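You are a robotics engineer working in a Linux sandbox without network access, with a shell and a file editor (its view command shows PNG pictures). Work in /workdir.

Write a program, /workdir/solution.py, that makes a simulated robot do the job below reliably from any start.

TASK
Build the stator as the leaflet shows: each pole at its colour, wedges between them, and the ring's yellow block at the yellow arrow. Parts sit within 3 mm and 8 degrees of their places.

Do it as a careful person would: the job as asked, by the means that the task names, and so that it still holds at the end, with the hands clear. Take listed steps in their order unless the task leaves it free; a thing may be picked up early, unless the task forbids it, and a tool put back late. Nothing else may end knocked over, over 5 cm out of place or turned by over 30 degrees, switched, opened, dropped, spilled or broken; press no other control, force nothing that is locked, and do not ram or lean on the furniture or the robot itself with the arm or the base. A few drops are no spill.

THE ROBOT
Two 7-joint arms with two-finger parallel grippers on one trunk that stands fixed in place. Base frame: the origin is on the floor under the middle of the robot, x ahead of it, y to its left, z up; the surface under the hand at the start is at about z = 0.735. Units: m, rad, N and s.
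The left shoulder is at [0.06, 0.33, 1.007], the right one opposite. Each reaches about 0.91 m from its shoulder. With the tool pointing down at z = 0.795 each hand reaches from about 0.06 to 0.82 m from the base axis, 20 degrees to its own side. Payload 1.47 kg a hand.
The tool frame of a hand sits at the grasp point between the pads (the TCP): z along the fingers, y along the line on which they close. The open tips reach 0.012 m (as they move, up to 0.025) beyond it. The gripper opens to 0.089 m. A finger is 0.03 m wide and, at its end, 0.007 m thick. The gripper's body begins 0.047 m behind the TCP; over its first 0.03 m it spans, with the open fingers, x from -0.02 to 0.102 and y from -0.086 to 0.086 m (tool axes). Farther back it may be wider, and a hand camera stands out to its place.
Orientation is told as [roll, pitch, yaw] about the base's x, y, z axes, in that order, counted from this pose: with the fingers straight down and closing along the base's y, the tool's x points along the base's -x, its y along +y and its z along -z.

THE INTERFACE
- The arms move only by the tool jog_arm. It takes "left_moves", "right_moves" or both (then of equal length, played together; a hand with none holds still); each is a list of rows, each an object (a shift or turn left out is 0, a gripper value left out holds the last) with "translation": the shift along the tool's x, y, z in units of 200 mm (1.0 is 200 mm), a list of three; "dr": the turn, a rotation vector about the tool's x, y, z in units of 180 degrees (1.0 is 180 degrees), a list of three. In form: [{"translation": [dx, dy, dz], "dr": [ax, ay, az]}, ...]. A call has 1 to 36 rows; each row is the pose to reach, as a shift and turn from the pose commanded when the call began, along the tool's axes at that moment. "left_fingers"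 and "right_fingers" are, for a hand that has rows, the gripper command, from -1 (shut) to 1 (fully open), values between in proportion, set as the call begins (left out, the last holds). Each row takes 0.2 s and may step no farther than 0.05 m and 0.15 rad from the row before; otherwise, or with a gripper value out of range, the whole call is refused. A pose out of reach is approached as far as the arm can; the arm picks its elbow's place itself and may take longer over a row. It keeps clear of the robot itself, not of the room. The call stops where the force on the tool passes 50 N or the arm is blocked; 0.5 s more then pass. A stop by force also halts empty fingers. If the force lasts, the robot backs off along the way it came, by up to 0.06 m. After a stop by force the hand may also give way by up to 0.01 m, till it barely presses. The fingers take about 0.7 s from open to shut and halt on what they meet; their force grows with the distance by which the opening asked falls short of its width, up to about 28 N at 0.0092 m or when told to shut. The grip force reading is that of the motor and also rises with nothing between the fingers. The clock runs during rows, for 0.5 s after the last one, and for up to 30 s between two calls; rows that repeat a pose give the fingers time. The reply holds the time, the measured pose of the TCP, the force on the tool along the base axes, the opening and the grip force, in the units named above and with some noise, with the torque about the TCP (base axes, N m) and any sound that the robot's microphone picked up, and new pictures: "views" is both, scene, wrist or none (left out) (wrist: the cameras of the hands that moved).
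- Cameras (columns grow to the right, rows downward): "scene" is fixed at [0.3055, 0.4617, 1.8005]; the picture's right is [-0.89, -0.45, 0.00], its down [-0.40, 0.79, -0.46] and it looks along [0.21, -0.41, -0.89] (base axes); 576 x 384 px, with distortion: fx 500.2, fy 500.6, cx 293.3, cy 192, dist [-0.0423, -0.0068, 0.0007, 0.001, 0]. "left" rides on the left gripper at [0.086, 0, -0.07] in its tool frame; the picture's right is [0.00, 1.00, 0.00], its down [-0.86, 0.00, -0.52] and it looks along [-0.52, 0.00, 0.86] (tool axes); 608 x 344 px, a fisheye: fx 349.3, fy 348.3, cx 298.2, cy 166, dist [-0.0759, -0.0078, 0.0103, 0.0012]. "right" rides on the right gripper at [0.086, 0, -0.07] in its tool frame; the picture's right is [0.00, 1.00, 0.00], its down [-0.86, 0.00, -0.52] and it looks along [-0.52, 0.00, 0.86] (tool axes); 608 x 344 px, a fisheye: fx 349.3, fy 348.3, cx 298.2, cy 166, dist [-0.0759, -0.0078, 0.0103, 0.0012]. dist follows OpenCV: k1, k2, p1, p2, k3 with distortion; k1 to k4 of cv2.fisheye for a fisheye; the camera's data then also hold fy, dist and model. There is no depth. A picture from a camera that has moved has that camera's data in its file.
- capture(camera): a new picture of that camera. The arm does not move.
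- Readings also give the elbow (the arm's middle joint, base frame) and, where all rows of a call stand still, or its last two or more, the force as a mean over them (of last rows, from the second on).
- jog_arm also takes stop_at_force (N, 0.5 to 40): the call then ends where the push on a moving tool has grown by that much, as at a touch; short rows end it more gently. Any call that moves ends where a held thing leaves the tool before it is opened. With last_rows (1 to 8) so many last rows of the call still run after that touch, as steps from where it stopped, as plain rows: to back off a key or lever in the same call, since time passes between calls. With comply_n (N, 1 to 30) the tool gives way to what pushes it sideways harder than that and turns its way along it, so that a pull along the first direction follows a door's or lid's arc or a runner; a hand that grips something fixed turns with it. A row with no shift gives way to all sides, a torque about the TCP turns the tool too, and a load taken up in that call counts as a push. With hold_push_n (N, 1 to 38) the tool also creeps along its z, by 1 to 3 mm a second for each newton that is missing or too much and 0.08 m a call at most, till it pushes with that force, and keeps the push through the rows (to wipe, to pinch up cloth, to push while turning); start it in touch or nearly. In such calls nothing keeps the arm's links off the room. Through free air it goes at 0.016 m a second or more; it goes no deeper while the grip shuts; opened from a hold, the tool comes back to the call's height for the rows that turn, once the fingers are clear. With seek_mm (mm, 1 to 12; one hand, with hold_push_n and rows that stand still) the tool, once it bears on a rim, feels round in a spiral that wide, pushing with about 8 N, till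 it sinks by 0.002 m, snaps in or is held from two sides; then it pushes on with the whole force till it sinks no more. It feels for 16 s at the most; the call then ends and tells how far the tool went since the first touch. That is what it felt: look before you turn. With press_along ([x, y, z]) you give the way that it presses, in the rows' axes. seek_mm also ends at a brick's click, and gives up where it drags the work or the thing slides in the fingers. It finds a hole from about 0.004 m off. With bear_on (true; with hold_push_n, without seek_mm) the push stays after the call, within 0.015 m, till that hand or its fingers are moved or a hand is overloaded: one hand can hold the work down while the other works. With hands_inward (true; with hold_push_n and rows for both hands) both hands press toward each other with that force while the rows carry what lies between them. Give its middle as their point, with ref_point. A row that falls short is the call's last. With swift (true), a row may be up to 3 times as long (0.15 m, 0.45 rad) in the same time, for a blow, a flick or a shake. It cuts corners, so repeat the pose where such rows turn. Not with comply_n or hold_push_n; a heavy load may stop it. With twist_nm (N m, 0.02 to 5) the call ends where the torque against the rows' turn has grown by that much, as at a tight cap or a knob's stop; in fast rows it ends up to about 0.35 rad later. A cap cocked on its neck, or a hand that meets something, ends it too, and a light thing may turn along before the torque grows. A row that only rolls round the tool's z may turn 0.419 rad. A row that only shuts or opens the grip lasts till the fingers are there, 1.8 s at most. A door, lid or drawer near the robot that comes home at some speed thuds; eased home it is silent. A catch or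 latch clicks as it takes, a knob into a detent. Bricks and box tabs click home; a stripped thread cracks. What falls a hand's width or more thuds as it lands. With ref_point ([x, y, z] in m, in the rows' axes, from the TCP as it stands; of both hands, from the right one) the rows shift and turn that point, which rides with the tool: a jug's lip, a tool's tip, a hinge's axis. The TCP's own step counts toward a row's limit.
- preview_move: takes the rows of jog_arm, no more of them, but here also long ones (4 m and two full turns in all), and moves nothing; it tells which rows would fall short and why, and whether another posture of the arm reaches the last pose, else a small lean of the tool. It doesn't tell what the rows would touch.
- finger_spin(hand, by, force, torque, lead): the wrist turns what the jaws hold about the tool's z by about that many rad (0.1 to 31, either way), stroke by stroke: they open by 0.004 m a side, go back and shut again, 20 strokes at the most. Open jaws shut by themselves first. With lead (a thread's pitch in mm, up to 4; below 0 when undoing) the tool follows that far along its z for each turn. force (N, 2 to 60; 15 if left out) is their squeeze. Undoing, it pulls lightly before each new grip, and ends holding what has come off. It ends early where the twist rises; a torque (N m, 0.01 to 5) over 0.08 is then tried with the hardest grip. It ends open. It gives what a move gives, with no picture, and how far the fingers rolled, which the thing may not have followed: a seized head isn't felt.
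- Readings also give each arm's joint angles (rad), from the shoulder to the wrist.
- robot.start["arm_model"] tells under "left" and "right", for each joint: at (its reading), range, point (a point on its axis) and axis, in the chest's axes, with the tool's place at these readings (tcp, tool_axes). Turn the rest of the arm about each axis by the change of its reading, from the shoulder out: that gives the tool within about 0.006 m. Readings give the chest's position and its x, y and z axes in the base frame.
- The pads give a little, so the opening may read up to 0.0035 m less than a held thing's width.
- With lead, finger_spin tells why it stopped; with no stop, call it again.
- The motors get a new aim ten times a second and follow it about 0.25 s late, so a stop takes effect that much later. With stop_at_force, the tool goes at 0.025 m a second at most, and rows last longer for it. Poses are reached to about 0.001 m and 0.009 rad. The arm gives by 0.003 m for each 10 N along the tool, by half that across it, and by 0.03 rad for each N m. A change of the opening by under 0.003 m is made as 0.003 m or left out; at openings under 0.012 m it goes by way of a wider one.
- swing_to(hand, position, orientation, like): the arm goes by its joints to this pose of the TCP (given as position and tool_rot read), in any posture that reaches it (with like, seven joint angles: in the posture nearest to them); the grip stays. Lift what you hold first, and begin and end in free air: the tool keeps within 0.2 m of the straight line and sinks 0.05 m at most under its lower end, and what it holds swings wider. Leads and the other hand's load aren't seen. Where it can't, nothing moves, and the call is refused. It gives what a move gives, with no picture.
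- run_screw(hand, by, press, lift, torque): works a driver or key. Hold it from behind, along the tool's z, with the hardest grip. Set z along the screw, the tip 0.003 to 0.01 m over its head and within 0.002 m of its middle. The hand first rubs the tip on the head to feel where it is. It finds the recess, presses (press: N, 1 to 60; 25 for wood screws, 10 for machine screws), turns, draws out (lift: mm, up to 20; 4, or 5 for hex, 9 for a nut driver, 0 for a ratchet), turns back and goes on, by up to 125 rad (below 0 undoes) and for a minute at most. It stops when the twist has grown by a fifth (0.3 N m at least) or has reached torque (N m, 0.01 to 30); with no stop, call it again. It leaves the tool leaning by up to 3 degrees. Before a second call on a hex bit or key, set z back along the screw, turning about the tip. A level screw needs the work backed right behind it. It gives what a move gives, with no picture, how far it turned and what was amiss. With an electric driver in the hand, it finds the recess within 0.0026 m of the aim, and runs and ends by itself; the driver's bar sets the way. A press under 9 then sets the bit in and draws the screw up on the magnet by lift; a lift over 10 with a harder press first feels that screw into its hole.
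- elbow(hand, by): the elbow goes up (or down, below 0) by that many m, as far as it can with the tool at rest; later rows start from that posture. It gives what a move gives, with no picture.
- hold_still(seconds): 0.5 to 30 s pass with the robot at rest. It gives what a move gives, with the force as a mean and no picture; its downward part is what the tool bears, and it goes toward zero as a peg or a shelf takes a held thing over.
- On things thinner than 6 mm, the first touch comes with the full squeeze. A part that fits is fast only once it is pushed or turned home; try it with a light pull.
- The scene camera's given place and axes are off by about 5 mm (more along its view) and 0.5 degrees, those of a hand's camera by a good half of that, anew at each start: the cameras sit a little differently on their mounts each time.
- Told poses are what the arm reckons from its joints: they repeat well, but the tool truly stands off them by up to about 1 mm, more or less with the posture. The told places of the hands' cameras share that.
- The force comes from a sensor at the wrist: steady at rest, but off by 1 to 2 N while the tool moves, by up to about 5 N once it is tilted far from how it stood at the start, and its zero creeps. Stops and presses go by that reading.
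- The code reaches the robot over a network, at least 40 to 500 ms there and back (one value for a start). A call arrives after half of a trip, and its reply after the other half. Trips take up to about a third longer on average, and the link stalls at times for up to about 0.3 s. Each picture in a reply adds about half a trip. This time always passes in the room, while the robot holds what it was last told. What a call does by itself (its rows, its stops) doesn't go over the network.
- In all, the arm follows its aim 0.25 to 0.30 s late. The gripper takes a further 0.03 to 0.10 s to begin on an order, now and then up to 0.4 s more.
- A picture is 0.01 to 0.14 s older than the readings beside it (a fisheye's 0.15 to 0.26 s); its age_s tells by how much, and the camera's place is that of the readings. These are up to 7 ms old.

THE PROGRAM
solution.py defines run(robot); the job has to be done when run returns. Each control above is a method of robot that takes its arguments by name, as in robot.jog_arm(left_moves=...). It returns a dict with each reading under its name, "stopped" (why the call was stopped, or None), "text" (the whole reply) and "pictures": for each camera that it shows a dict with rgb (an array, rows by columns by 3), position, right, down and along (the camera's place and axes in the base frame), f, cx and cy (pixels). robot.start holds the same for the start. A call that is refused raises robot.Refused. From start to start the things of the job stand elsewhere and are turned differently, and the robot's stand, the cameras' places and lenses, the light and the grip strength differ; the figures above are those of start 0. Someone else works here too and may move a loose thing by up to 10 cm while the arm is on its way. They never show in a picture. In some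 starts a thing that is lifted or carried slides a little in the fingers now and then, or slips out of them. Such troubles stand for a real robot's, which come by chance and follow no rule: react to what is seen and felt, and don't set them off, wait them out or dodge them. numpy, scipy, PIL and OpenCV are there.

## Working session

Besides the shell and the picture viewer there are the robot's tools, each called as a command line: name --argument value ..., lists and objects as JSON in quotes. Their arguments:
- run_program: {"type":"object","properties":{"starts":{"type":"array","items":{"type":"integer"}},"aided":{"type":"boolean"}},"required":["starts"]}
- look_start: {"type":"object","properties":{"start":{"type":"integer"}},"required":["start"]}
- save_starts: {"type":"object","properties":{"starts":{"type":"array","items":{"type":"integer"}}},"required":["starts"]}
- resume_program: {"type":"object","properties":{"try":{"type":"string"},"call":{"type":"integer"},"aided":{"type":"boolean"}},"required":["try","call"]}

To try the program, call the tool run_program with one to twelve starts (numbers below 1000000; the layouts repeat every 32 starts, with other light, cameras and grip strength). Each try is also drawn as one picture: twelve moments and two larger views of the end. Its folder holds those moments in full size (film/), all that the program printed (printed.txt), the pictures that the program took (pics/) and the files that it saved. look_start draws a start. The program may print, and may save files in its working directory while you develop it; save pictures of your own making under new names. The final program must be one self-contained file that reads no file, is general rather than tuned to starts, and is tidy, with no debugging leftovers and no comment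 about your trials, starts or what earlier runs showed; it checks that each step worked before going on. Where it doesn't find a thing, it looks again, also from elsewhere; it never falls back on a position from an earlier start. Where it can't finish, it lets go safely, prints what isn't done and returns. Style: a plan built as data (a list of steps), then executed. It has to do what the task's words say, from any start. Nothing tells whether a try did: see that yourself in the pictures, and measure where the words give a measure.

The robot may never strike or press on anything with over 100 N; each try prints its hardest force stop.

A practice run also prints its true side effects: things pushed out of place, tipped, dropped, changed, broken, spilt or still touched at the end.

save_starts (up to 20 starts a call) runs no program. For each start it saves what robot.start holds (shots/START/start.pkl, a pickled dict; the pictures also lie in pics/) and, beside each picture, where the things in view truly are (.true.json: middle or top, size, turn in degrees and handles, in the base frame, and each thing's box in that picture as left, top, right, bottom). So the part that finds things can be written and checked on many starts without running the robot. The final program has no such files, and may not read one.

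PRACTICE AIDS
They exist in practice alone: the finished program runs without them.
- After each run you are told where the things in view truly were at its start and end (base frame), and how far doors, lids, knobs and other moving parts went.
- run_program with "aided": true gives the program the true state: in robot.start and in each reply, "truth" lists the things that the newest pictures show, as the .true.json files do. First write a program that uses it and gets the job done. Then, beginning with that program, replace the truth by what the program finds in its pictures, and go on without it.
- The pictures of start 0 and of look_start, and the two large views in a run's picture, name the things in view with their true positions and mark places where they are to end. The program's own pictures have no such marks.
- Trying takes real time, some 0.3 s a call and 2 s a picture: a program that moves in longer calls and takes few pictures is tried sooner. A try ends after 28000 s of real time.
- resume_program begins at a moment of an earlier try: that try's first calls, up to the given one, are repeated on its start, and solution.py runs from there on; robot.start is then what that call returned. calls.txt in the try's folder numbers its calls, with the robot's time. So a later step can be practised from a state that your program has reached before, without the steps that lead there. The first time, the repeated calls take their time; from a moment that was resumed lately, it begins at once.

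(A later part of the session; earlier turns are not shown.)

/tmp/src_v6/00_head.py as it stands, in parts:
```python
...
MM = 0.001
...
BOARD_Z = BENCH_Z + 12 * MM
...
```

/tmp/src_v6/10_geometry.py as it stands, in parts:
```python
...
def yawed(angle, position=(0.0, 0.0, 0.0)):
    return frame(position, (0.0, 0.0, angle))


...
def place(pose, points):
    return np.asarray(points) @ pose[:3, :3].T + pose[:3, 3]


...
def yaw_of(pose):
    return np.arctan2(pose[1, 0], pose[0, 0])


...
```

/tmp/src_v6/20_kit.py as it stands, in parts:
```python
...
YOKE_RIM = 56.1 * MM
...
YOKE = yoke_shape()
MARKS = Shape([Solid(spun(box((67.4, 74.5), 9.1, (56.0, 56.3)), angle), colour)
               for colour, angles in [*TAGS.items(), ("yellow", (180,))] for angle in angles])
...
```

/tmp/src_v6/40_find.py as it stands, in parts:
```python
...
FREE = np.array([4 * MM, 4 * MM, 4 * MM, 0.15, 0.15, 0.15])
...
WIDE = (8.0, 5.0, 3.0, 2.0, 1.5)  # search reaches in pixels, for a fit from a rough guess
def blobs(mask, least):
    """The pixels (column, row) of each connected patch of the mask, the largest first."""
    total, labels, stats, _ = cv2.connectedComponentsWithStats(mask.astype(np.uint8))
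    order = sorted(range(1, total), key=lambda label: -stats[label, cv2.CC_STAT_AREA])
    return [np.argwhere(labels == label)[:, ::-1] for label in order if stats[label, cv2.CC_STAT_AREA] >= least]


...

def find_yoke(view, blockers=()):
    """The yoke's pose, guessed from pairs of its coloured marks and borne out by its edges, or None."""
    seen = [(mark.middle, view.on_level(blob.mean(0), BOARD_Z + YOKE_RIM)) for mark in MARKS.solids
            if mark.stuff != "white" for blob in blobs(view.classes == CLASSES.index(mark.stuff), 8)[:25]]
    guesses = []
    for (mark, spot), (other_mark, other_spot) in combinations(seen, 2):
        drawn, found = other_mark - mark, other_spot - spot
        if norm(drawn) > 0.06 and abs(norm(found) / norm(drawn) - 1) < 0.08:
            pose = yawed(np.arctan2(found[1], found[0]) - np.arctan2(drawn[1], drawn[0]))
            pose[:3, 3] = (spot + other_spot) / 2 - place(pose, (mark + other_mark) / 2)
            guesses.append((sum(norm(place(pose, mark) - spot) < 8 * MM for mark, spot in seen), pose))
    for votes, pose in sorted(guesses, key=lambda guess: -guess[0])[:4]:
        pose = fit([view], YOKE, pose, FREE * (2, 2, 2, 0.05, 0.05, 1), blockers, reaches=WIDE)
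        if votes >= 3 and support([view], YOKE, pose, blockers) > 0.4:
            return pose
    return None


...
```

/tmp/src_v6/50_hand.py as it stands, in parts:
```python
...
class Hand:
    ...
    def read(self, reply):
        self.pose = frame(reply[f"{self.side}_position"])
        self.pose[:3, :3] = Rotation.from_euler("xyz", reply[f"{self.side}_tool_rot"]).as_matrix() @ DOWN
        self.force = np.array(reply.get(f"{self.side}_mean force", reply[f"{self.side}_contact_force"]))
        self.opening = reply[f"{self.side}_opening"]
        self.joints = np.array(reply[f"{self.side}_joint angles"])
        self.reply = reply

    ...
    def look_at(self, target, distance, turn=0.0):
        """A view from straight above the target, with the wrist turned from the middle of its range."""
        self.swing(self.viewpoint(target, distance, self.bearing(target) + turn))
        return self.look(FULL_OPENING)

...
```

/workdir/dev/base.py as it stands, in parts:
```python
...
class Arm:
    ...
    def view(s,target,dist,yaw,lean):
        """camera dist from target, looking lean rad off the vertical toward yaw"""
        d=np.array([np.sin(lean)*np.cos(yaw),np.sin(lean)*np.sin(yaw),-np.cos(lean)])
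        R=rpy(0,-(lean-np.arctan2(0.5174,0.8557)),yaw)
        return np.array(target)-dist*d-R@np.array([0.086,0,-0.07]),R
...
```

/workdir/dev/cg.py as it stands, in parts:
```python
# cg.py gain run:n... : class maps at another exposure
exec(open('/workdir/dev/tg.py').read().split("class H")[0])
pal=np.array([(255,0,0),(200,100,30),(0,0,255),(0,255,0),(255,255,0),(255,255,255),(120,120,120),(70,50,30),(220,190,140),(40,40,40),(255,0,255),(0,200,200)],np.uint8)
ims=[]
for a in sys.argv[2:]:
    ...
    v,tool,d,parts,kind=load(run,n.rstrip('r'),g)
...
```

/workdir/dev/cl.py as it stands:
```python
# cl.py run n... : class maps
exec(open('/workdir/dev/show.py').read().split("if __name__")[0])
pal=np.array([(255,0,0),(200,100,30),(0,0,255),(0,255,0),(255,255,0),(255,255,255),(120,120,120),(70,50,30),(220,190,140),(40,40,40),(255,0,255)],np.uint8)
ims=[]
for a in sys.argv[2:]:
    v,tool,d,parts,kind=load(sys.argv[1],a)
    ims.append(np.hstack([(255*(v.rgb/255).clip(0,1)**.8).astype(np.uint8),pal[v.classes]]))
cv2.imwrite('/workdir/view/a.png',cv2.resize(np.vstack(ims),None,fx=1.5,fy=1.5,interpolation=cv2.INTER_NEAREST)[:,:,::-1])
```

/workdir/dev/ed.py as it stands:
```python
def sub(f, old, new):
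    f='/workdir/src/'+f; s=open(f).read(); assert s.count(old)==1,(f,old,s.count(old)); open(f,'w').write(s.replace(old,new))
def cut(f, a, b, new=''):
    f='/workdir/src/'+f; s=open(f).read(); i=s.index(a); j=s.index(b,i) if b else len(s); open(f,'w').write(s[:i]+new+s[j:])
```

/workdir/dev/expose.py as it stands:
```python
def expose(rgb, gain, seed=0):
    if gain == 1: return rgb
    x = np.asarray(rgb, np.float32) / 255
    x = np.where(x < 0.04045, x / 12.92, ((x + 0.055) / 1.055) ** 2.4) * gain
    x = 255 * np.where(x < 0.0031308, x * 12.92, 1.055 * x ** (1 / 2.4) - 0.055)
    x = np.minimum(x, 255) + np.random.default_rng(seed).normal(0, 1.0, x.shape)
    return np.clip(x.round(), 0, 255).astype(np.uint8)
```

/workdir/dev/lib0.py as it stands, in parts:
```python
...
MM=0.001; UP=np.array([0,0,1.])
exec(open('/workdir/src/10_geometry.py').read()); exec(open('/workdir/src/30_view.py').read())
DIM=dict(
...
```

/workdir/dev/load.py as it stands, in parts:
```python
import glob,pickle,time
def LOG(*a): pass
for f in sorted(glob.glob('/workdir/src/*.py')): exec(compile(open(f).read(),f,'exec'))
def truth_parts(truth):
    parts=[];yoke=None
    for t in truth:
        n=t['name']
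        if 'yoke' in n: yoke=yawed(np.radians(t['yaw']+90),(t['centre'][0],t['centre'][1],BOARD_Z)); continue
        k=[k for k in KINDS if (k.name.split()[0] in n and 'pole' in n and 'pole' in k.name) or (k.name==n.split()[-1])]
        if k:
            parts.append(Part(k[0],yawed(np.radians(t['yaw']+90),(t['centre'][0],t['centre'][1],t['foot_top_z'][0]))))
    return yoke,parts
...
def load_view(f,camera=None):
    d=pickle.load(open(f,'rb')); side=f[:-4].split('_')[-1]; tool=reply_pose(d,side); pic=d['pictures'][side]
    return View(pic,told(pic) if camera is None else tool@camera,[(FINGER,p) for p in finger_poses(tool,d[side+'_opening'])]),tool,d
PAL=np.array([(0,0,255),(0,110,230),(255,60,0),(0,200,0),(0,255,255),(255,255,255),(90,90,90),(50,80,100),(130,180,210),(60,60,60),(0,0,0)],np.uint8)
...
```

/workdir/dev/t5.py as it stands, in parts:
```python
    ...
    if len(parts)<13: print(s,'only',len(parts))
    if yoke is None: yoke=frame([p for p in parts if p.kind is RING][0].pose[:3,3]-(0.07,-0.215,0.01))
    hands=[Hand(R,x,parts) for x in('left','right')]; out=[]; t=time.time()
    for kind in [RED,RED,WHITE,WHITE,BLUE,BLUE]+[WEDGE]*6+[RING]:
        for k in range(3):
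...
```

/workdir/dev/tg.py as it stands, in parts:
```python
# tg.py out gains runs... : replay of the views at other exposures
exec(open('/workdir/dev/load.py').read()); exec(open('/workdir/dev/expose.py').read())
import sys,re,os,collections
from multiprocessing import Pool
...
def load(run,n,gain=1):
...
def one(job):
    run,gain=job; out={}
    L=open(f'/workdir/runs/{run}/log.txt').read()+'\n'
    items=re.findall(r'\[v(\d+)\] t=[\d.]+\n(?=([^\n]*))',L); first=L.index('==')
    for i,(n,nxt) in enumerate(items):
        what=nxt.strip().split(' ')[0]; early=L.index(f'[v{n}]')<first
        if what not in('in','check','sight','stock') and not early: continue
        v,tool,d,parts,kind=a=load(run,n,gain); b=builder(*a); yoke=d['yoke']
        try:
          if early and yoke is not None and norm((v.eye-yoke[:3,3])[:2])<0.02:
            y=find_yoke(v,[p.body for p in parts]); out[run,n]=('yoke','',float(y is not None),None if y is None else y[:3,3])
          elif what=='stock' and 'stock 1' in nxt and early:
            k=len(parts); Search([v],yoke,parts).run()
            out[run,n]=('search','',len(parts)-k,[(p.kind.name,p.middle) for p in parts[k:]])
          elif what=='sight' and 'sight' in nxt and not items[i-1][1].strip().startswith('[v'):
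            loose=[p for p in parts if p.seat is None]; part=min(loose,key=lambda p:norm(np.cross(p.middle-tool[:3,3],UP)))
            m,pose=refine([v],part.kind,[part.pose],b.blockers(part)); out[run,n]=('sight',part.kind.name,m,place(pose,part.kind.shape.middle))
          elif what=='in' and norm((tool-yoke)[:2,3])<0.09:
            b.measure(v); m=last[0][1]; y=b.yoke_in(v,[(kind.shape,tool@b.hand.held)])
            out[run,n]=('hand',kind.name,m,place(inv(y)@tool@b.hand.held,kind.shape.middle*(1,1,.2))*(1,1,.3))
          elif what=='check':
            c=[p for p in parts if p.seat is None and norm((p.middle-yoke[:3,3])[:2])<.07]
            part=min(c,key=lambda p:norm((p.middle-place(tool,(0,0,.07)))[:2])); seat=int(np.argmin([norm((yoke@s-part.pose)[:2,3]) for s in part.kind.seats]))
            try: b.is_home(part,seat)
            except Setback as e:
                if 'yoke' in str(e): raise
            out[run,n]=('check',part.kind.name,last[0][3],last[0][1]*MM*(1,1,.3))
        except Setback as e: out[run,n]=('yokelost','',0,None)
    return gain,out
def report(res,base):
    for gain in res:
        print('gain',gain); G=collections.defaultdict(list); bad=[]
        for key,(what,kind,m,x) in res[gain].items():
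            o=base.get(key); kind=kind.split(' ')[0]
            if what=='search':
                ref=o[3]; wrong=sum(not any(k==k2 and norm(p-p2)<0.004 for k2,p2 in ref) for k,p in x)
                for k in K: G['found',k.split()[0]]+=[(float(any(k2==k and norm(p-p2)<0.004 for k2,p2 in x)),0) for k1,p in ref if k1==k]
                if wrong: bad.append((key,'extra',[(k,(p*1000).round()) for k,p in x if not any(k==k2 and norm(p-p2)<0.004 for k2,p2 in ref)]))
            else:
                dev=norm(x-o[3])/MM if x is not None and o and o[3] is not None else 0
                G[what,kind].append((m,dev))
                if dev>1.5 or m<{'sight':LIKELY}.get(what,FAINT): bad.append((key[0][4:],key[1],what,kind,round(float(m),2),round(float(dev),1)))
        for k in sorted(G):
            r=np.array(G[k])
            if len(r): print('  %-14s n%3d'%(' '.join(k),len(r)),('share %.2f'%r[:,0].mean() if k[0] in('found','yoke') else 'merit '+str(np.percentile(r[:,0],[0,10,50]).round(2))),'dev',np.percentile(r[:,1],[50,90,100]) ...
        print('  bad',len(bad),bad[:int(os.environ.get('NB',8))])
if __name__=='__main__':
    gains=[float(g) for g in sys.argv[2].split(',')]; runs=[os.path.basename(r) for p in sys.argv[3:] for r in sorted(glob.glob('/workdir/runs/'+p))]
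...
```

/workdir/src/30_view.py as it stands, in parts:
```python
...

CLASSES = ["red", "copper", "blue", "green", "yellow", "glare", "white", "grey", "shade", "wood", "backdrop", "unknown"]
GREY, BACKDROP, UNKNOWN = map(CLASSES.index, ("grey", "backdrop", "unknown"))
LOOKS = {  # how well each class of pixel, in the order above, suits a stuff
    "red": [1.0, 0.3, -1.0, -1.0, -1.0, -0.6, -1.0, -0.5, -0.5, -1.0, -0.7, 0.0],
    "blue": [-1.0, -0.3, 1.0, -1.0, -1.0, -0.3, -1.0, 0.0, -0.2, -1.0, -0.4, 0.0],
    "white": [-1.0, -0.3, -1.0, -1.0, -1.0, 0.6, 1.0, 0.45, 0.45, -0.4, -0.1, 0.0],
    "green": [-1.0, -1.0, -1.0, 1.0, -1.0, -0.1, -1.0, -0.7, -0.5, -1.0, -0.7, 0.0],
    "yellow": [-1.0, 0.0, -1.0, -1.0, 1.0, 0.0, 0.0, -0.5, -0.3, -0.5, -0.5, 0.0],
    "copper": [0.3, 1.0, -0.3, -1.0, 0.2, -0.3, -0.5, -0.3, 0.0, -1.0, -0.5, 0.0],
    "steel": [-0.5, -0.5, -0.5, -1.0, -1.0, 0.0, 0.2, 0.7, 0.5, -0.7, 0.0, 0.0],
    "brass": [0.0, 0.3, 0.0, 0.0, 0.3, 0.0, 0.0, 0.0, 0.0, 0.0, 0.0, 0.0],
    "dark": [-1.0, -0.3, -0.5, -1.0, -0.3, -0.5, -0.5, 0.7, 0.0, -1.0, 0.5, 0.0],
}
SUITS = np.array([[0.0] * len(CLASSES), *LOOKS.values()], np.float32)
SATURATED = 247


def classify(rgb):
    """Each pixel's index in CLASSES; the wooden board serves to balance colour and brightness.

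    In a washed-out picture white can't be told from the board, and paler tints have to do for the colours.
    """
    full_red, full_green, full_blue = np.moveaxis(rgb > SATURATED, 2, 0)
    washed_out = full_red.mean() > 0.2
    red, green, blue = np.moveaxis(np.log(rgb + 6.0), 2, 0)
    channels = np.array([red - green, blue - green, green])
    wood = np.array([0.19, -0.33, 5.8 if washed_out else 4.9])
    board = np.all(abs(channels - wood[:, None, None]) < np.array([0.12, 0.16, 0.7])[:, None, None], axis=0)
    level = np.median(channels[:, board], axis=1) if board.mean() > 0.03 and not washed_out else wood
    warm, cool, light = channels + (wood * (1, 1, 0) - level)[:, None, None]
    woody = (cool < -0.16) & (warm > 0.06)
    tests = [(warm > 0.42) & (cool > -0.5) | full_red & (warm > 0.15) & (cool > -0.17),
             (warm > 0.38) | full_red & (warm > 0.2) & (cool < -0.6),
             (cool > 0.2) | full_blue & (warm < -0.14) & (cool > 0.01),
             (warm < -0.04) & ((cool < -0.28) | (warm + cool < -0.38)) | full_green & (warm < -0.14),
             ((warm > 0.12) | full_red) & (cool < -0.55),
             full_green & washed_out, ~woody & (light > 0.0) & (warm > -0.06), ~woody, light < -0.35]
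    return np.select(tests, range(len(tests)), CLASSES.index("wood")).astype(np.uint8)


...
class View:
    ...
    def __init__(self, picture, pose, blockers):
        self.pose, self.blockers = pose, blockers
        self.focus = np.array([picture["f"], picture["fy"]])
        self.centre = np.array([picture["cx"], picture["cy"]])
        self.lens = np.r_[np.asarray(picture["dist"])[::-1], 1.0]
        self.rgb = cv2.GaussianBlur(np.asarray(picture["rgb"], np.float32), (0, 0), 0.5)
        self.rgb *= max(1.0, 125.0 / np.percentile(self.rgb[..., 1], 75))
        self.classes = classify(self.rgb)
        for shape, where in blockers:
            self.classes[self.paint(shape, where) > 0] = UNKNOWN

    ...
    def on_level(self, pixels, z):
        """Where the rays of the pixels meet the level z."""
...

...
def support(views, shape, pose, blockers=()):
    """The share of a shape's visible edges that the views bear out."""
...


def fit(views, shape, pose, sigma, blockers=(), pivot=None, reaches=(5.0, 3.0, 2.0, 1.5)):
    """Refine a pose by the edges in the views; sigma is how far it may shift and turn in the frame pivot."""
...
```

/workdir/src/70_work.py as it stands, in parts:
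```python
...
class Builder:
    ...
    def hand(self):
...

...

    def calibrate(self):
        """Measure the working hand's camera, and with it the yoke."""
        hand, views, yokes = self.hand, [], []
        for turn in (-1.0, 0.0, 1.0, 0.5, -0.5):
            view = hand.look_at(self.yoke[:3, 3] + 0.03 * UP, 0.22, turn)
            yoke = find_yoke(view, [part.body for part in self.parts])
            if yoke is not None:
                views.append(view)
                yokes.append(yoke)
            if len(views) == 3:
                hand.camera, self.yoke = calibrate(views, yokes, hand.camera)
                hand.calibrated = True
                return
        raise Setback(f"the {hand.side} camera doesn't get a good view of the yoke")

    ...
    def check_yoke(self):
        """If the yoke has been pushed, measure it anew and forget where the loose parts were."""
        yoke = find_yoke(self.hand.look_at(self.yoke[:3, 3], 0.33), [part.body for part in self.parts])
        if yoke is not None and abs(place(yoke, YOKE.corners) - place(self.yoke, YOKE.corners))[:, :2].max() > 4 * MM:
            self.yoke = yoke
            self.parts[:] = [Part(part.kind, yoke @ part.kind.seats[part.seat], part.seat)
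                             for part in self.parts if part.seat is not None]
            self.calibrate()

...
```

View /workdir/view/a.png

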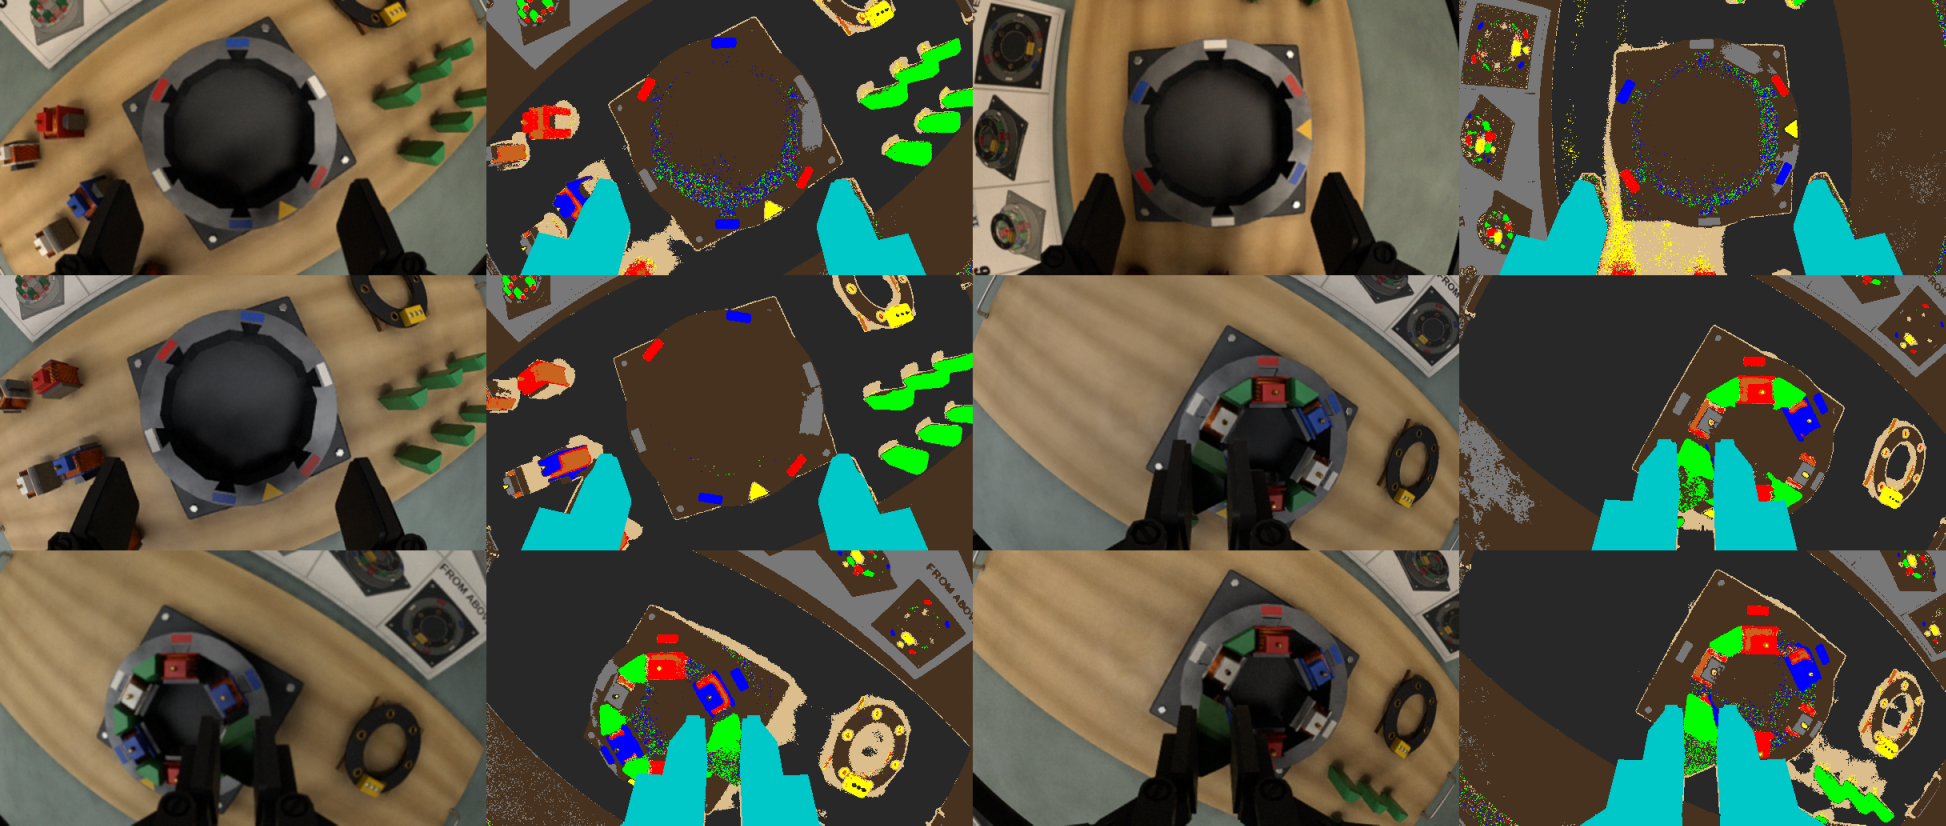

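```bash
cd /workdir; export OMP_NUM_THREADS=1; sed -i 's/(255,255,0),(255,255,255),(120/(255,255,0),(0,200,200),(255,255,255),(120/' dev/cg.py dev/cl.py; python - <<'E'
exec(open('dev/ed.py').read())
cut('30_view.py','        self.rgb = cv2.GaussianBlur','        for shape, where in blockers','''        rgb = np.asarray(picture["rgb"], np.float32)
        gain = max(1.0, 120.0 / np.percentile(rgb[..., 1], 75))  # for an underexposed picture
        self.rgb = gain * cv2.GaussianBlur(rgb, (0, 0), 0.5)
        self.classes = classify(gain * cv2.GaussianBlur(rgb + 2.0, (0, 0), 0.5 * gain) - 2.0)
''')
cut('40_find.py','def find_yoke','def calibrate','''def find_yoke(view, blockers=(), known=None):
    """The yoke's pose, guessed from pairs of its coloured marks or from a known pose and borne out by edges, or None.

    Without a known pose, only the arrow tells the yoke from itself turned half round.
    """
    seen = [(mark, view.on_level(blob.mean(0), BOARD_Z + YOKE_RIM)) for mark in MARKS.solids
            if mark.stuff != "white" for blob in blobs(view.classes == CLASSES.index(mark.stuff), 8)[:25]]
    guesses = [] if known is None else [(np.inf, known)]
    for (mark, spot), (other, other_spot) in combinations(seen, 2):
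        drawn, found = other.middle - mark.middle, other_spot - spot
        yaw = np.arctan2(found[1], found[0]) - np.arctan2(drawn[1], drawn[0])
        if (norm(drawn) > 0.06 and abs(norm(found) / norm(drawn) - 1) < 0.08
                and (other.stuff == "yellow" if known is None else np.cos(yaw - yaw_of(known)) > 0.0)):
            pose = yawed(yaw, (spot + other_spot - place(yawed(yaw), mark.middle + other.middle)) / 2)
            guesses.append((sum(norm(place(pose, mark.middle) - spot) < 8 * MM for mark, spot in seen), pose))
    fits = [fit([view], YOKE, pose, FREE * (2, 2, 2, 0.05, 0.05, 1), blockers, reaches=(12.0, *WIDE))
            for votes, pose in sorted(guesses, key=lambda guess: -guess[0])[:4] if votes >= 3]
    supports = [support([view], YOKE, pose, blockers) for pose in fits]
    return fits[np.argmax(supports)] if max(supports, default=0.0) > 0.45 else None


''')
sub('70_work.py','''find_yoke(view, [part.body for part in self.parts])''','''find_yoke(view, [part.body for part in self.parts], self.yoke)''')
sub('70_work.py','''        yoke = find_yoke(self.hand.look_at(self.yoke[:3, 3], 0.33), [part.body for part in self.parts])
''','''        view = self.hand.look_at(self.yoke[:3, 3], 0.33)
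        yoke = find_yoke(view, [part.body for part in self.parts], self.yoke)
''')
s=open('dev/tg.py').read()
s=s.replace("y=find_yoke(v,[p.body for p in parts]);","y=find_yoke(v,[p.body for p in parts],yoke);")
s=s.replace("""          if early and yoke is not None""","""          if yoke is None:
            y=find_yoke(v); out[run,n]=('yoke','first',float(y is not None),None if y is None else place(y,(.05,0,0)))
          elif early and yoke is not None""")
open('dev/tg.py','w').write(s)
E
NB=14 python dev/tg.py /tmp/g1.pkl 1,0.16,6 '026_start20[46]*' '026_start207[025679]' '022_start30*' | grep -v " n 2[4-8] merit\| ring "; python - <<'E'
import pickle,numpy as np
r=pickle.load(open('/tmp/g1.pkl','rb'))
for k,v in r[1.0].items():
    if v[1]=='first': print(k,[None if r[g][k][3] is None else (r[g][k][3]*1000).round() for g in r])
E
```

```text
gain 1.0
  check wedge    n 78 merit [0.52 0.58 0.67] dev [0. 0. 0.]
  found blue     n 24 share 1.00 dev [0. 0. 0.]
  found red      n 24 share 1.00 dev [0. 0. 0.]
  found wedge    n 69 share 1.00 dev [0. 0. 0.]
  found white    n 24 share 1.00 dev [0. 0. 0.]
  hand wedge     n 71 merit [0.48 0.62 0.7 ] dev [0. 0. 0.]
  sight wedge    n 75 merit [0.54 0.62 0.67] dev [0. 0. 0.]
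  yoke           n 66 share 1.00 dev [0. 0. 0.]
  yoke first     n 12 share 1.00 dev [0. 0. 0.]
  bad 1 [('start2075', '010', 'sight', 'red', 0.44, 0.0)]
gain 0.16
  check wedge    n 78 merit [0.55 0.61 0.68] dev [0.1 0.2 1.8]
  found blue     n 24 share 1.00 dev [0. 0. 0.]
  found red      n 24 share 1.00 dev [0. 0. 0.]
  found wedge    n 69 share 0.97 dev [0. 0. 0.]
  found white    n 24 share 1.00 dev [0. 0. 0.]
  hand wedge     n 71 merit [0.11 0.31 0.68] dev [0.1 1.9 3.2]
  sight wedge    n 75 merit [0.54 0.63 0.69] dev [0.  0.1 0.2]
  yoke           n 66 share 1.00 dev [0.  0.1 0.1]
  yoke first     n 12 share 1.00 dev [0. 0. 0.]
  bad 20 [(('026_start2048', '006'), 'extra', [('wedge', array([ 553., -162.,  780.]))]), ('start2048', '043', 'hand', 'wedge', 0.16, 0.4), ('start2066', '034', 'hand', 'wedge', 0.42, 2.8), (('026_start2070', '006'), 'extra', [('wedge', array([ 602., -112.,  780.]))]), ('start2070', '051', 'hand', 'wedge', 0.57, 1.8), ('start2072', '042', 'hand', 'wedge', 0.16, 0.0), ('start2075', '010', 'sight', 'red', 0.44, 0.1), ('start2076', '036', 'hand', 'wedge', 0.43, 2.7), (('026_start2077', '009'), 'extra', [('wedge', array([ 652., -262.,  780.]))]), ('start2077', '034', 'hand', 'wedge', 0.56, 2.6), ('start2077', '051', 'hand', 'wedge', 0.31, 2.6), ('start2077', '053', 'check', 'wedge', 0.55, 1.8), ('start2079', '038', 'hand', 'wedge', 0.2, 0.2), ('start300', '035', 'hand', 'wedge', 0.11, 0.8)]
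gain 6.0
  check wedge    n 78 merit [0.51 0.59 0.67] dev [0.1 0.1 0.6]
  found blue     n 24 share 0.79 dev [0. 0. 0.]
  found red      n 24 share 1.00 dev [0. 0. 0.]
  found wedge    n 69 share 0.88 dev [0. 0. 0.]
  found white    n 24 share 0.00 dev [0. 0. 0.]
  hand wedge     n 71 merit [0.55 0.63 0.71] dev [0.2 0.7 1.6]
  sight wedge    n 75 merit [0.51 0.61 0.7 ] dev [0.1 0.3 0.5]
  yoke           n 66 share 1.00 dev [0.3 0.4 0.6]
  yoke first     n 12 share 0.00 dev [0. 0. 0.]
  bad 15 [('start2048', '001', 'yoke', 'first', 0.0, 0.0), ('start2066', '001', 'yoke', 'first', 0.0, 0.0), ('start2069', '001', 'yoke', 'first', 0.0, 0.0), ('start2070', '001', 'yoke', 'first', 0.0, 0.0), ('start2072', '001', 'yoke', 'first', 0.0, 0.0), ('start2075', '001', 'yoke', 'first', 0.0, 0.0), ('start2076', '001', 'yoke', 'first', 0.0, 0.0), ('start2077', '001', 'yoke', 'first', 0.0, 0.0), (('026_start2077', '009'), 'extra', [('wedge', array([ 652., -262.,  780.]))]), ('start2079', '001', 'yoke', 'first', 0.0, 0.0), ('start300', '001', 'yoke', 'first', 0.0, 0.0), ('start304', '001', 'yoke', 'first', 0.0, 0.0), ('start304', '013', 'sight', 'red', 0.29, 1.2), ('start304', '031', 'hand', 'wedge', 0.64, 1.6)]
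243.94240808486938
('026_start2048', '001') [array([653.,  51., 748.]), array([653.,  51., 748.]), None]
('026_start2066', '001') [array([753., -50., 751.]), array([753., -50., 751.]), None]
('026_start2069', '001') [array([656., -53., 747.]), array([656., -53., 747.]), None]
('026_start2070', '001') [array([700.,  99., 744.]), array([700.,  99., 744.]), None]
('026_start2072', '001') [array([651.,   1., 750.]), array([651.,   1., 750.]), None]
('026_start2075', '001') [array([652., -48., 745.]), array([652., -48., 745.]), None]
('026_start2076', '001') [array([701., -49., 744.]), array([701., -49., 744.]), None]
('026_start2077', '001') [array([755., -49., 748.]), array([755., -49., 748.]), None]
('026_start2079', '001') [array([654.,  -1., 752.]), array([654.,  -1., 752.]), None]
('022_start300', '001') [array([654.,   5., 746.]), array([654.,   5., 746.]), None]
('022_start304', '001') [array([755., -51., 750.]), array([755., -51., 751.]), None]
('022_start306', '001') [array([752., -46., 752.]), array([752., -46., 752.]), None]
```

```bash
cd /workdir; export OMP_NUM_THREADS=1; python - <<'E'
exec(open('dev/ed.py').read())
cut('30_view.py','        rgb = np.asarray(picture','        for shape, where in blockers','''        rgb = cv2.GaussianBlur(np.asarray(picture["rgb"], np.float32), (0, 0), 0.5)
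        self.rgb = rgb * max(1.0, 120.0 / np.percentile(rgb[..., 1], 75))  # an underexposed picture is made brighter
        self.classes = classify(self.rgb)
        self.classes[cv2.blur(rgb.max(2), (3, 3)) < BLACK] = UNKNOWN
''')
sub('30_view.py','SATURATED = 247','BLACK, SATURATED = 8, 247  # pixel values beyond which colours are lost')
E
NB=14 python dev/tg.py /tmp/g1.pkl 1,0.16 '026_start20[46]*' '026_start207[025679]' '022_start30*' 032_start5035
```

```text
gain 1.0Traceback (most recent call last):
  File "/workdir/dev/tg.py", line 71, in <module>
    report(res,pickle.load(open('/tmp/g_base.pkl','rb'))[1.0]); print(time.time()-t)
    ~~~~~~^^^^^^^^^^^^^^^^^^^^^^^^^^^^^^^^^^^^^^^^^^^^^^^^^^^^
  File "/workdir/dev/tg.py", line 54, in report
    ref=o[3]; wrong=sum(not any(k==k2 and norm(p-p2)<0.004 for k2,p2 in ref) for k,p in x)
        ~^^^
TypeError: 'NoneType' object is not subscriptable
```

```bash
cd /workdir; export OMP_NUM_THREADS=1; sed -i "s/o=base.get(key);/o=base.get(key,(what,kind,m,x));/" dev/tg.py; cat > dev/tgr.py <<'E'
exec(open('/workdir/dev/tg.py').read().split("if __name__")[0])
res=pickle.load(open(sys.argv[1],'rb'))
res={g:{k:v for k,v in r.items() if g==1 or '5035' not in k[0]} for g,r in res.items()}
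report(res,pickle.load(open('/tmp/g_base.pkl','rb'))[1.0])
E
NB=14 python dev/tgr.py /tmp/g1.pkl
```

```text
gain 1.0
  check blue     n 26 merit [0.51 0.6  0.65] dev [0. 0. 0.]
  check red      n 26 merit [0.59 0.62 0.68] dev [0. 0. 0.]
  check ring     n 12 merit [0.64 0.67 0.72] dev [0. 0. 0.]
  check wedge    n 84 merit [0.51 0.58 0.67] dev [0.  0.  0.1]
  check white    n 26 merit [0.54 0.63 0.7 ] dev [0. 0. 0.]
  found blue     n 26 share 1.00 dev [0. 0. 0.]
  found red      n 26 share 1.00 dev [0. 0. 0.]
  found ring     n 13 share 1.00 dev [0. 0. 0.]
  found wedge    n 75 share 1.00 dev [0. 0. 0.]
  found white    n 26 share 1.00 dev [0. 0. 0.]
  hand blue      n 28 merit [0.58 0.6  0.67] dev [0. 0. 0.]
  hand red       n 26 merit [0.54 0.62 0.68] dev [0. 0. 0.]
  hand ring      n 12 merit [0.61 0.67 0.76] dev [0. 0. 0.]
  hand wedge     n 78 merit [0.55 0.63 0.71] dev [0.  0.  1.5]
  hand white     n 26 merit [0.46 0.52 0.65] dev [0. 0. 0.]
  sight blue     n 29 merit [0.55 0.57 0.69] dev [0. 0. 0.]
  sight red      n 28 merit [0.44 0.6  0.68] dev [0. 0. 0.]
  sight ring     n 12 merit [0.76 0.76 0.8 ] dev [0. 0. 0.]
  sight wedge    n 82 merit [0.54 0.62 0.68] dev [0. 0. 0.]
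  sight white    n 31 merit [0.63 0.64 0.71] dev [0. 0. 0.]
  yoke           n 69 share 1.00 dev [0. 0. 0.]
  yoke first     n 13 share 1.00 dev [0. 0. 0.]
  bad 2 [('start2075', '010', 'sight', 'red', 0.44, 0.0), ('start304', '031', 'hand', 'wedge', 0.55, 1.5)]
gain 0.16
  check blue     n 24 merit [0.53 0.58 0.63] dev [0.2 0.4 0.6]
  check red      n 24 merit [0.58 0.6  0.66] dev [0.2 0.4 0.5]
  check ring     n 11 merit [0.42 0.48 0.68] dev [0.  0.1 0.1]
  check wedge    n 78 merit [0.55 0.6  0.68] dev [0.1 0.2 1.8]
  check white    n 24 merit [0.56 0.61 0.68] dev [0.1 0.3 0.4]
  found blue     n 24 share 0.96 dev [0. 0. 0.]
  found red      n 24 share 1.00 dev [0. 0. 0.]
  found ring     n 12 share 1.00 dev [0. 0. 0.]
  found wedge    n 69 share 0.97 dev [0. 0. 0.]
  found white    n 24 share 1.00 dev [0. 0. 0.]
  hand blue      n 26 merit [0.56 0.63 0.68] dev [0.1 0.3 0.5]
  hand red       n 24 merit [0.57 0.61 0.67] dev [0.1 0.4 1.2]
  hand ring      n 11 merit [0.17 0.38 0.7 ] dev [0.  0.1 0.1]
  hand wedge     n 71 merit [0.5  0.62 0.7 ] dev [0.1 0.7 1.5]
  hand white     n 24 merit [0.48 0.53 0.64] dev [0.  0.1 0.4]
  sight blue     n 27 merit [0.58 0.6  0.69] dev [0.  0.1 0.1]
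  sight red      n 25 merit [0.44 0.58 0.67] dev [0.1 0.1 0.3]
  sight ring     n 11 merit [0.61 0.66 0.7 ] dev [0. 0. 0.]
  sight wedge    n 75 merit [0.54 0.63 0.69] dev [0.  0.1 0.2]
  sight white    n 28 merit [0.63 0.65 0.72] dev [0.  0.  0.3]
  yoke           n 66 share 1.00 dev [0.  0.1 0.1]
  yoke first     n 12 share 1.00 dev [0. 0. 0.]
  bad 8 [(('026_start2048', '006'), 'extra', [('wedge', array([ 553., -162.,  780.]))]), (('026_start2070', '006'), 'extra', [('wedge', array([ 602., -112.,  780.]))]), ('start2072', '051', 'hand', 'ring', 0.17, 0.1), ('start2075', '010', 'sight', 'red', 0.44, 0.1), (('026_start2077', '009'), 'extra', [('wedge', array([ 652., -262.,  780.]))]), ('start2077', '053', 'check', 'wedge', 0.55, 1.8), ('start304', '013', 'sight', 'red', 0.44, 0.3), ('start304', '031', 'hand', 'wedge', 0.61, 1.5)]
```

```bash
cd /workdir; export OMP_NUM_THREADS=1; python dev/cg.py 0.16 026_2072:51 026_2072:51r
```

```text
(no output)
```

View /workdir/view/a.png

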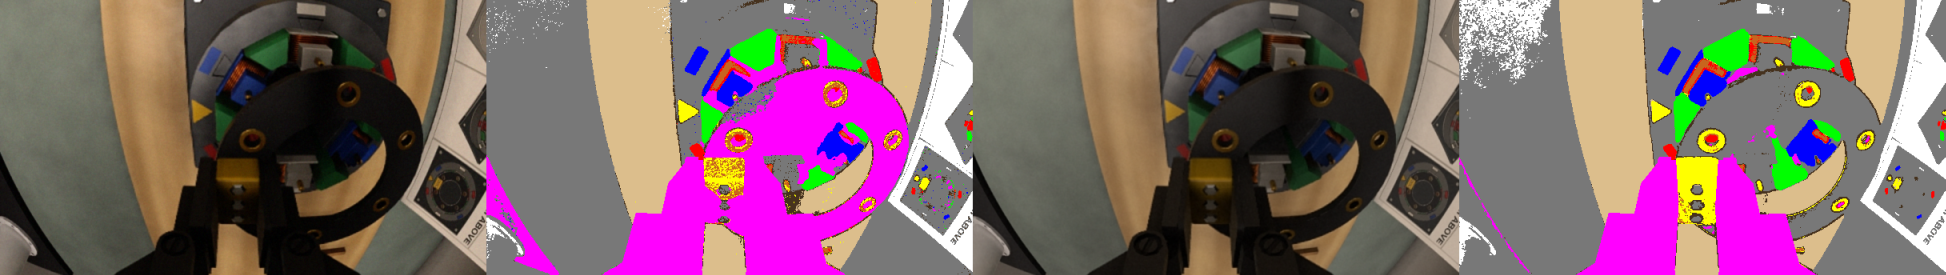

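```bash
cd /workdir; export OMP_NUM_THREADS=1; python - <<'E'
exec(open('dev/ed.py').read())
cut('30_view.py','CLASSES = [','def classify(','''CLASSES = ["red", "copper", "blue", "green", "yellow", "glare", "white", "grey", "shade", "wood",
           "black", "backdrop", "unknown"]
GREY, BLACK, BACKDROP, UNKNOWN = map(CLASSES.index, ("grey", "black", "backdrop", "unknown"))
LOOKS = {  # how well each class of pixel, in the order above, suits a stuff
    "red": [1.0, 0.3, -1.0, -1.0, -1.0, -0.6, -1.0, -0.5, -0.5, -1.0, 0.0, -0.7, 0.0],
    "blue": [-1.0, -0.3, 1.0, -1.0, -1.0, -0.3, -1.0, 0.0, -0.2, -1.0, 0.2, -0.4, 0.0],
    "white": [-1.0, -0.3, -1.0, -1.0, -1.0, 0.6, 1.0, 0.45, 0.45, -0.4, 0.0, -0.1, 0.0],
    "green": [-1.0, -1.0, -1.0, 1.0, -1.0, -0.1, -1.0, -0.7, -0.5, -1.0, 0.3, -0.7, 0.0],
    "yellow": [-1.0, 0.0, -1.0, -1.0, 1.0, 0.0, 0.0, -0.5, -0.3, -0.5, 0.0, -0.5, 0.0],
    "copper": [0.3, 1.0, -0.3, -1.0, 0.2, -0.3, -0.5, -0.3, 0.0, -1.0, 0.2, -0.5, 0.0],
    "steel": [-0.5, -0.5, -0.5, -1.0, -1.0, 0.0, 0.2, 0.7, 0.5, -0.7, 0.4, 0.0, 0.0],
    "brass": [0.0, 0.3, 0.0, 0.0, 0.3, 0.0, 0.0, 0.0, 0.0, 0.0, 0.0, 0.0, 0.0],
    "dark": [-1.0, -0.3, -0.5, -1.0, -0.3, -0.5, -0.5, 0.7, 0.0, -1.0, 0.7, 0.5, 0.0],
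}
SUITS = np.array([[0.0] * len(CLASSES), *LOOKS.values()], np.float32)
DARKEST, SATURATED = 8, 247  # pixel values beyond which colours are lost


''')
sub('30_view.py','< BLACK] = UNKNOWN','< DARKEST] = BLACK')
for f in ('dev/cg.py','dev/cl.py'):
    s=open(f).read().replace('(220,190,140),(40,40,40)','(220,190,140),(0,0,0),(40,40,40)'); open(f,'w').write(s)
E
NB=14 python dev/tg.py /tmp/g1.pkl 1,0.16 '026_start20[46]*' '026_start207[025679]' '022_start30*' 032_start5035 >/dev/null;  NB=14 python dev/tgr.py /tmp/g1.pkl | grep -v "found.*1.00\|yoke.*1.00"
```

```text
gain 1.0
  check blue     n 26 merit [0.51 0.6  0.65] dev [0. 0. 0.]
  check red      n 26 merit [0.59 0.62 0.68] dev [0. 0. 0.]
  check ring     n 12 merit [0.64 0.67 0.72] dev [0. 0. 0.]
  check wedge    n 84 merit [0.51 0.58 0.67] dev [0.  0.  0.1]
  check white    n 26 merit [0.53 0.62 0.69] dev [0. 0. 0.]
  hand blue      n 28 merit [0.58 0.6  0.67] dev [0. 0. 0.]
  hand red       n 26 merit [0.54 0.62 0.68] dev [0. 0. 0.]
  hand ring      n 12 merit [0.61 0.67 0.76] dev [0. 0. 0.]
  hand wedge     n 78 merit [0.55 0.63 0.71] dev [0.  0.  1.5]
  hand white     n 26 merit [0.4  0.49 0.64] dev [0. 0. 0.]
  sight blue     n 29 merit [0.55 0.57 0.69] dev [0. 0. 0.]
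  sight red      n 28 merit [0.44 0.6  0.68] dev [0. 0. 0.]
  sight ring     n 12 merit [0.76 0.76 0.8 ] dev [0. 0. 0.]
  sight wedge    n 82 merit [0.54 0.62 0.68] dev [0. 0. 0.]
  sight white    n 31 merit [0.63 0.64 0.71] dev [0. 0. 0.]
  bad 2 [('start2075', '010', 'sight', 'red', 0.44, 0.0), ('start304', '031', 'hand', 'wedge', 0.55, 1.5)]
gain 0.16
  check blue     n 24 merit [0.51 0.57 0.63] dev [0.2 0.4 0.6]
  check red      n 24 merit [0.58 0.6  0.66] dev [0.2 0.4 0.5]
  check ring     n 11 merit [0.66 0.68 0.72] dev [0.  0.1 0.1]
  check wedge    n 78 merit [0.55 0.6  0.68] dev [0.1 0.2 1.8]
  check white    n 24 merit [0.5  0.56 0.66] dev [0.1 0.3 0.4]
  found blue     n 24 share 0.96 dev [0. 0. 0.]
  found wedge    n 69 share 0.97 dev [0. 0. 0.]
  hand blue      n 26 merit [0.42 0.49 0.65] dev [0.1 0.3 0.5]
  hand red       n 24 merit [0.57 0.6  0.66] dev [0.1 0.4 1.2]
  hand ring      n 11 merit [0.65 0.68 0.76] dev [0.  0.1 0.1]
  hand wedge     n 71 merit [0.5  0.62 0.7 ] dev [0.1 0.7 1.5]
  hand white     n 24 merit [0.26 0.31 0.58] dev [0.  0.2 0.3]
  sight blue     n 27 merit [0.58 0.6  0.69] dev [0.  0.1 0.1]
  sight red      n 25 merit [0.44 0.58 0.67] dev [0.1 0.1 0.3]
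  sight ring     n 11 merit [0.75 0.76 0.8 ] dev [0. 0. 0.]
  sight wedge    n 75 merit [0.54 0.63 0.69] dev [0.  0.1 0.2]
  sight white    n 28 merit [0.63 0.65 0.72] dev [0.  0.  0.3]
  bad 9 [(('026_start2048', '006'), 'extra', [('wedge', array([ 553., -162.,  780.]))]), (('026_start2070', '006'), 'extra', [('wedge', array([ 602., -112.,  780.]))]), ('start2075', '010', 'sight', 'red', 0.44, 0.1), (('026_start2077', '009'), 'extra', [('wedge', array([ 652., -262.,  780.]))]), ('start2077', '022', 'hand', 'white', 0.3, 0.3), ('start2077', '053', 'check', 'wedge', 0.55, 1.8), ('start304', '013', 'sight', 'red', 0.44, 0.3), ('start304', '031', 'hand', 'wedge', 0.61, 1.5), ('start306', '022', 'hand', 'white', 0.26, 0.2)]
```

```bash
cd /workdir; export OMP_NUM_THREADS=1; python - <<'E'
import re
f='/workdir/src/30_view.py'; s=open(f).read()
for k,v in dict(red=.3,blue=.4,white=.3,copper=.4,steel=.5).items():
    m=re.search(r'    "%s": \[(.*)\],'%k,s); L=m.group(1).split(', '); L[10]=str(v); s=s.replace(m.group(0),'    "%s": [%s],'%(k,', '.join(L)))
open(f,'w').write(s)
s=open('dev/load.py').read()
s=s.replace("pic=d['pictures'][side]\n","pic=dict(d['pictures'][side]); pic['rgb']=expose(pic['rgb'],float(os.environ.get('GAIN',1)))\n").replace("import glob,pickle,time","import glob,pickle,time,os").replace("def truth_parts","exec(open('/workdir/dev/expose.py').read())\ndef truth_parts")
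open('dev/load.py','w').write(s)
E
python dev/tr.py > /tmp/tr_1.txt; GAIN=6 python dev/tr.py > /tmp/tr_6.txt;  paste -d'|' <(sed 's/ pen[-0-9]*//g' /tmp/tr_new.txt) <(cut -d' ' -f2- /tmp/tr_1.txt| sed 's/ pen[-0-9]*//g') <(cut -d' ' -f2- /tmp/tr_6.txt| sed 's/ pen[-0-9]*//g') | sed 's/ pole//g; s/, /,/g' | cut -c1-230
```

```text
012_5:48,49  t0| t0| t0
012_6:60,61 blue [656,-54,841] 1 m0.73 t7|blue [656,-54,841] 1 m0.73 t7|blue [656,-54,843] 0 m0.71 t6
012_7:23,24 red [822,268,765] 57 m0.69 t13|red [822,268,765] 57 m0.69 t13|red [822,268,765] 57 m0.67 t16
012_9:25,26 red [694,125,798] 0 m0.63 t1|red [694,125,798] 0 m0.63 t1|red [694,125,798] 0 m0.64 t1
014_10:81,82 wedge [514,-158,764] 76 m0.70 t11|wedge [514,-158,764] 76 m0.70 t11|wedge [512,-150,769] 99 m0.60; wedge [532,-123,748] 85 m0.60; wedge [540,-167,768] 51 m0.47 t11
014_10:157,158 ring [589,-122,785] 34 m0.78 t22|ring [589,-122,785] 34 m0.78 t21|ring [589,-122,785] 34 m0.78 t33
014_23:26,27 blue [642,85,764] 90 m0.68 t3|blue [642,85,764] 90 m0.68 t3|blue [642,85,762] 90 m0.69 t5
014_8:11,12 red [554,91,771] 72 m0.67 t5|red [554,91,771] 72 m0.67 t5|red [554,91,770] 72 m0.66 t5
014_8:45,46 white [605,98,786] 19 m0.59 t4|white [605,98,786] 19 m0.59 t4|white [606,102,786] 43 m0.62 t17
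014_8:63,64 blue [613,44,858] 22 m0.67 t5|blue [613,44,858] 22 m0.66 t22|blue [613,44,858] 22 m0.64 t22
014_9:50,51 wedge [675,59,820] 72 m0.80 t4|wedge [675,59,820] 72 m0.80 t4|wedge [675,60,820] 109 m0.79 t4
014_9:75,76 ring [678,-26,783] 30 m0.68 t50|ring [678,-26,783] 30 m0.69 t55|ring [678,-26,783] 31 m0.72 t61
015_11:69,70 ring [610,2,789] 41 m0.74 t23|ring [610,2,789] 41 m0.74 t21|ring [610,2,789] 41 m0.73 t24
015_14:70,71 blue [606,13,795] 33 m0.61 t20|blue [606,13,795] 33 m0.61 t24|blue [606,13,795] 33 m0.61 t23
015_6:60,61 wedge [677,-57,791] 0 m0.70 t1|wedge [677,-57,791] 0 m0.70 t1|wedge [677,-57,790] 0 m0.66 t1
020_215:27,28 white [686,-6,786] 27 m0.63 t39|white [686,-6,786] 27 m0.63 t42| t14
020_215:46,47 wedge [608,-189,778] 33 m0.80 t6|wedge [608,-189,778] 33 m0.80 t7|wedge [608,-189,778] 33 m0.78 t8
020_215:95,96 ring [660,-221,786] 34 m0.69 t21|ring [660,-221,786] 34 m0.69 t25|ring [660,-221,786] 34 m0.67 t27
020_220:32,33 wedge [658,-70,792] 27 m0.73 t15|wedge [658,-70,792] 27 m0.73 t16|wedge [658,-70,792] 28 m0.73 t16
020_220:34,35 wedge [658,-69,793] 27 m0.76 t14|wedge [658,-69,793] 27 m0.76 t16|wedge [659,-70,792] 27 m0.71 t17
020_220:44,45 wedge [658,-72,794] 26 m0.79 t10|wedge [657,-71,792] 26 m0.75 t12|wedge [658,-71,793] 26 m0.81 t12
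020_220:46,47 wedge [654,-68,797] 29 m0.68 t7|wedge [654,-68,797] 29 m0.68 t8|wedge [653,-68,798] 27 m0.70 t7
020_220:50,51 wedge [658,-69,791] 27 m0.75 t11|wedge [658,-69,791] 27 m0.75 t11|wedge [601,-347,767] 0 m0.68; wedge [658,-69,791] 27 m0.71 t13
020_221:33,34 blue [734,-84,817] 60 m0.66 t17|blue [734,-84,817] 60 m0.66 t18|blue [734,-84,817] 60 m0.66 t18
020_222:80,81 wedge [694,-49,788] 41 m0.84 t10|wedge [694,-49,788] 41 m0.85 t11|wedge [694,-49,788] 41 m0.85 t11
020_222:82,83 wedge [694,-49,788] 41 m0.80 t11|wedge [690,-48,792] 45 m0.49 t12|wedge [694,-49,788] 41 m0.80 t11
020_222:84,85 wedge [694,-50,788] 41 m0.82 t10|wedge [694,-50,788] 41 m0.83 t11|wedge [694,-50,788] 41 m0.82 t11
020_222:86,87 wedge [694,-53,800] 100 m0.64 t2|wedge [699,-52,794] 94 m0.71 t4|wedge [694,-52,789] 46 m0.70 t6
020_224:31,32 white [617,49,798] 30 m0.67 t22|white [617,49,798] 29 m0.67 t22| t11
020_226:54,55  t11| t11|wedge [588,-62,777] 72 m0.51 t11
020_226:56,57  t11|wedge [590,-57,789] 43 m0.82 t10|wedge [590,-57,789] 43 m0.82 t11
020_226:60,61 wedge [583,-57,787] 50 m0.47 t10|wedge [585,-63,787] 55 m0.65 t11|wedge [586,-61,795] 48 m0.61 t10
020_226:62,63 wedge [599,-54,784] 48 m0.71 t5|wedge [599,-54,784] 48 m0.71 t6|wedge [590,-57,790] 44 m0.76 t5
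```

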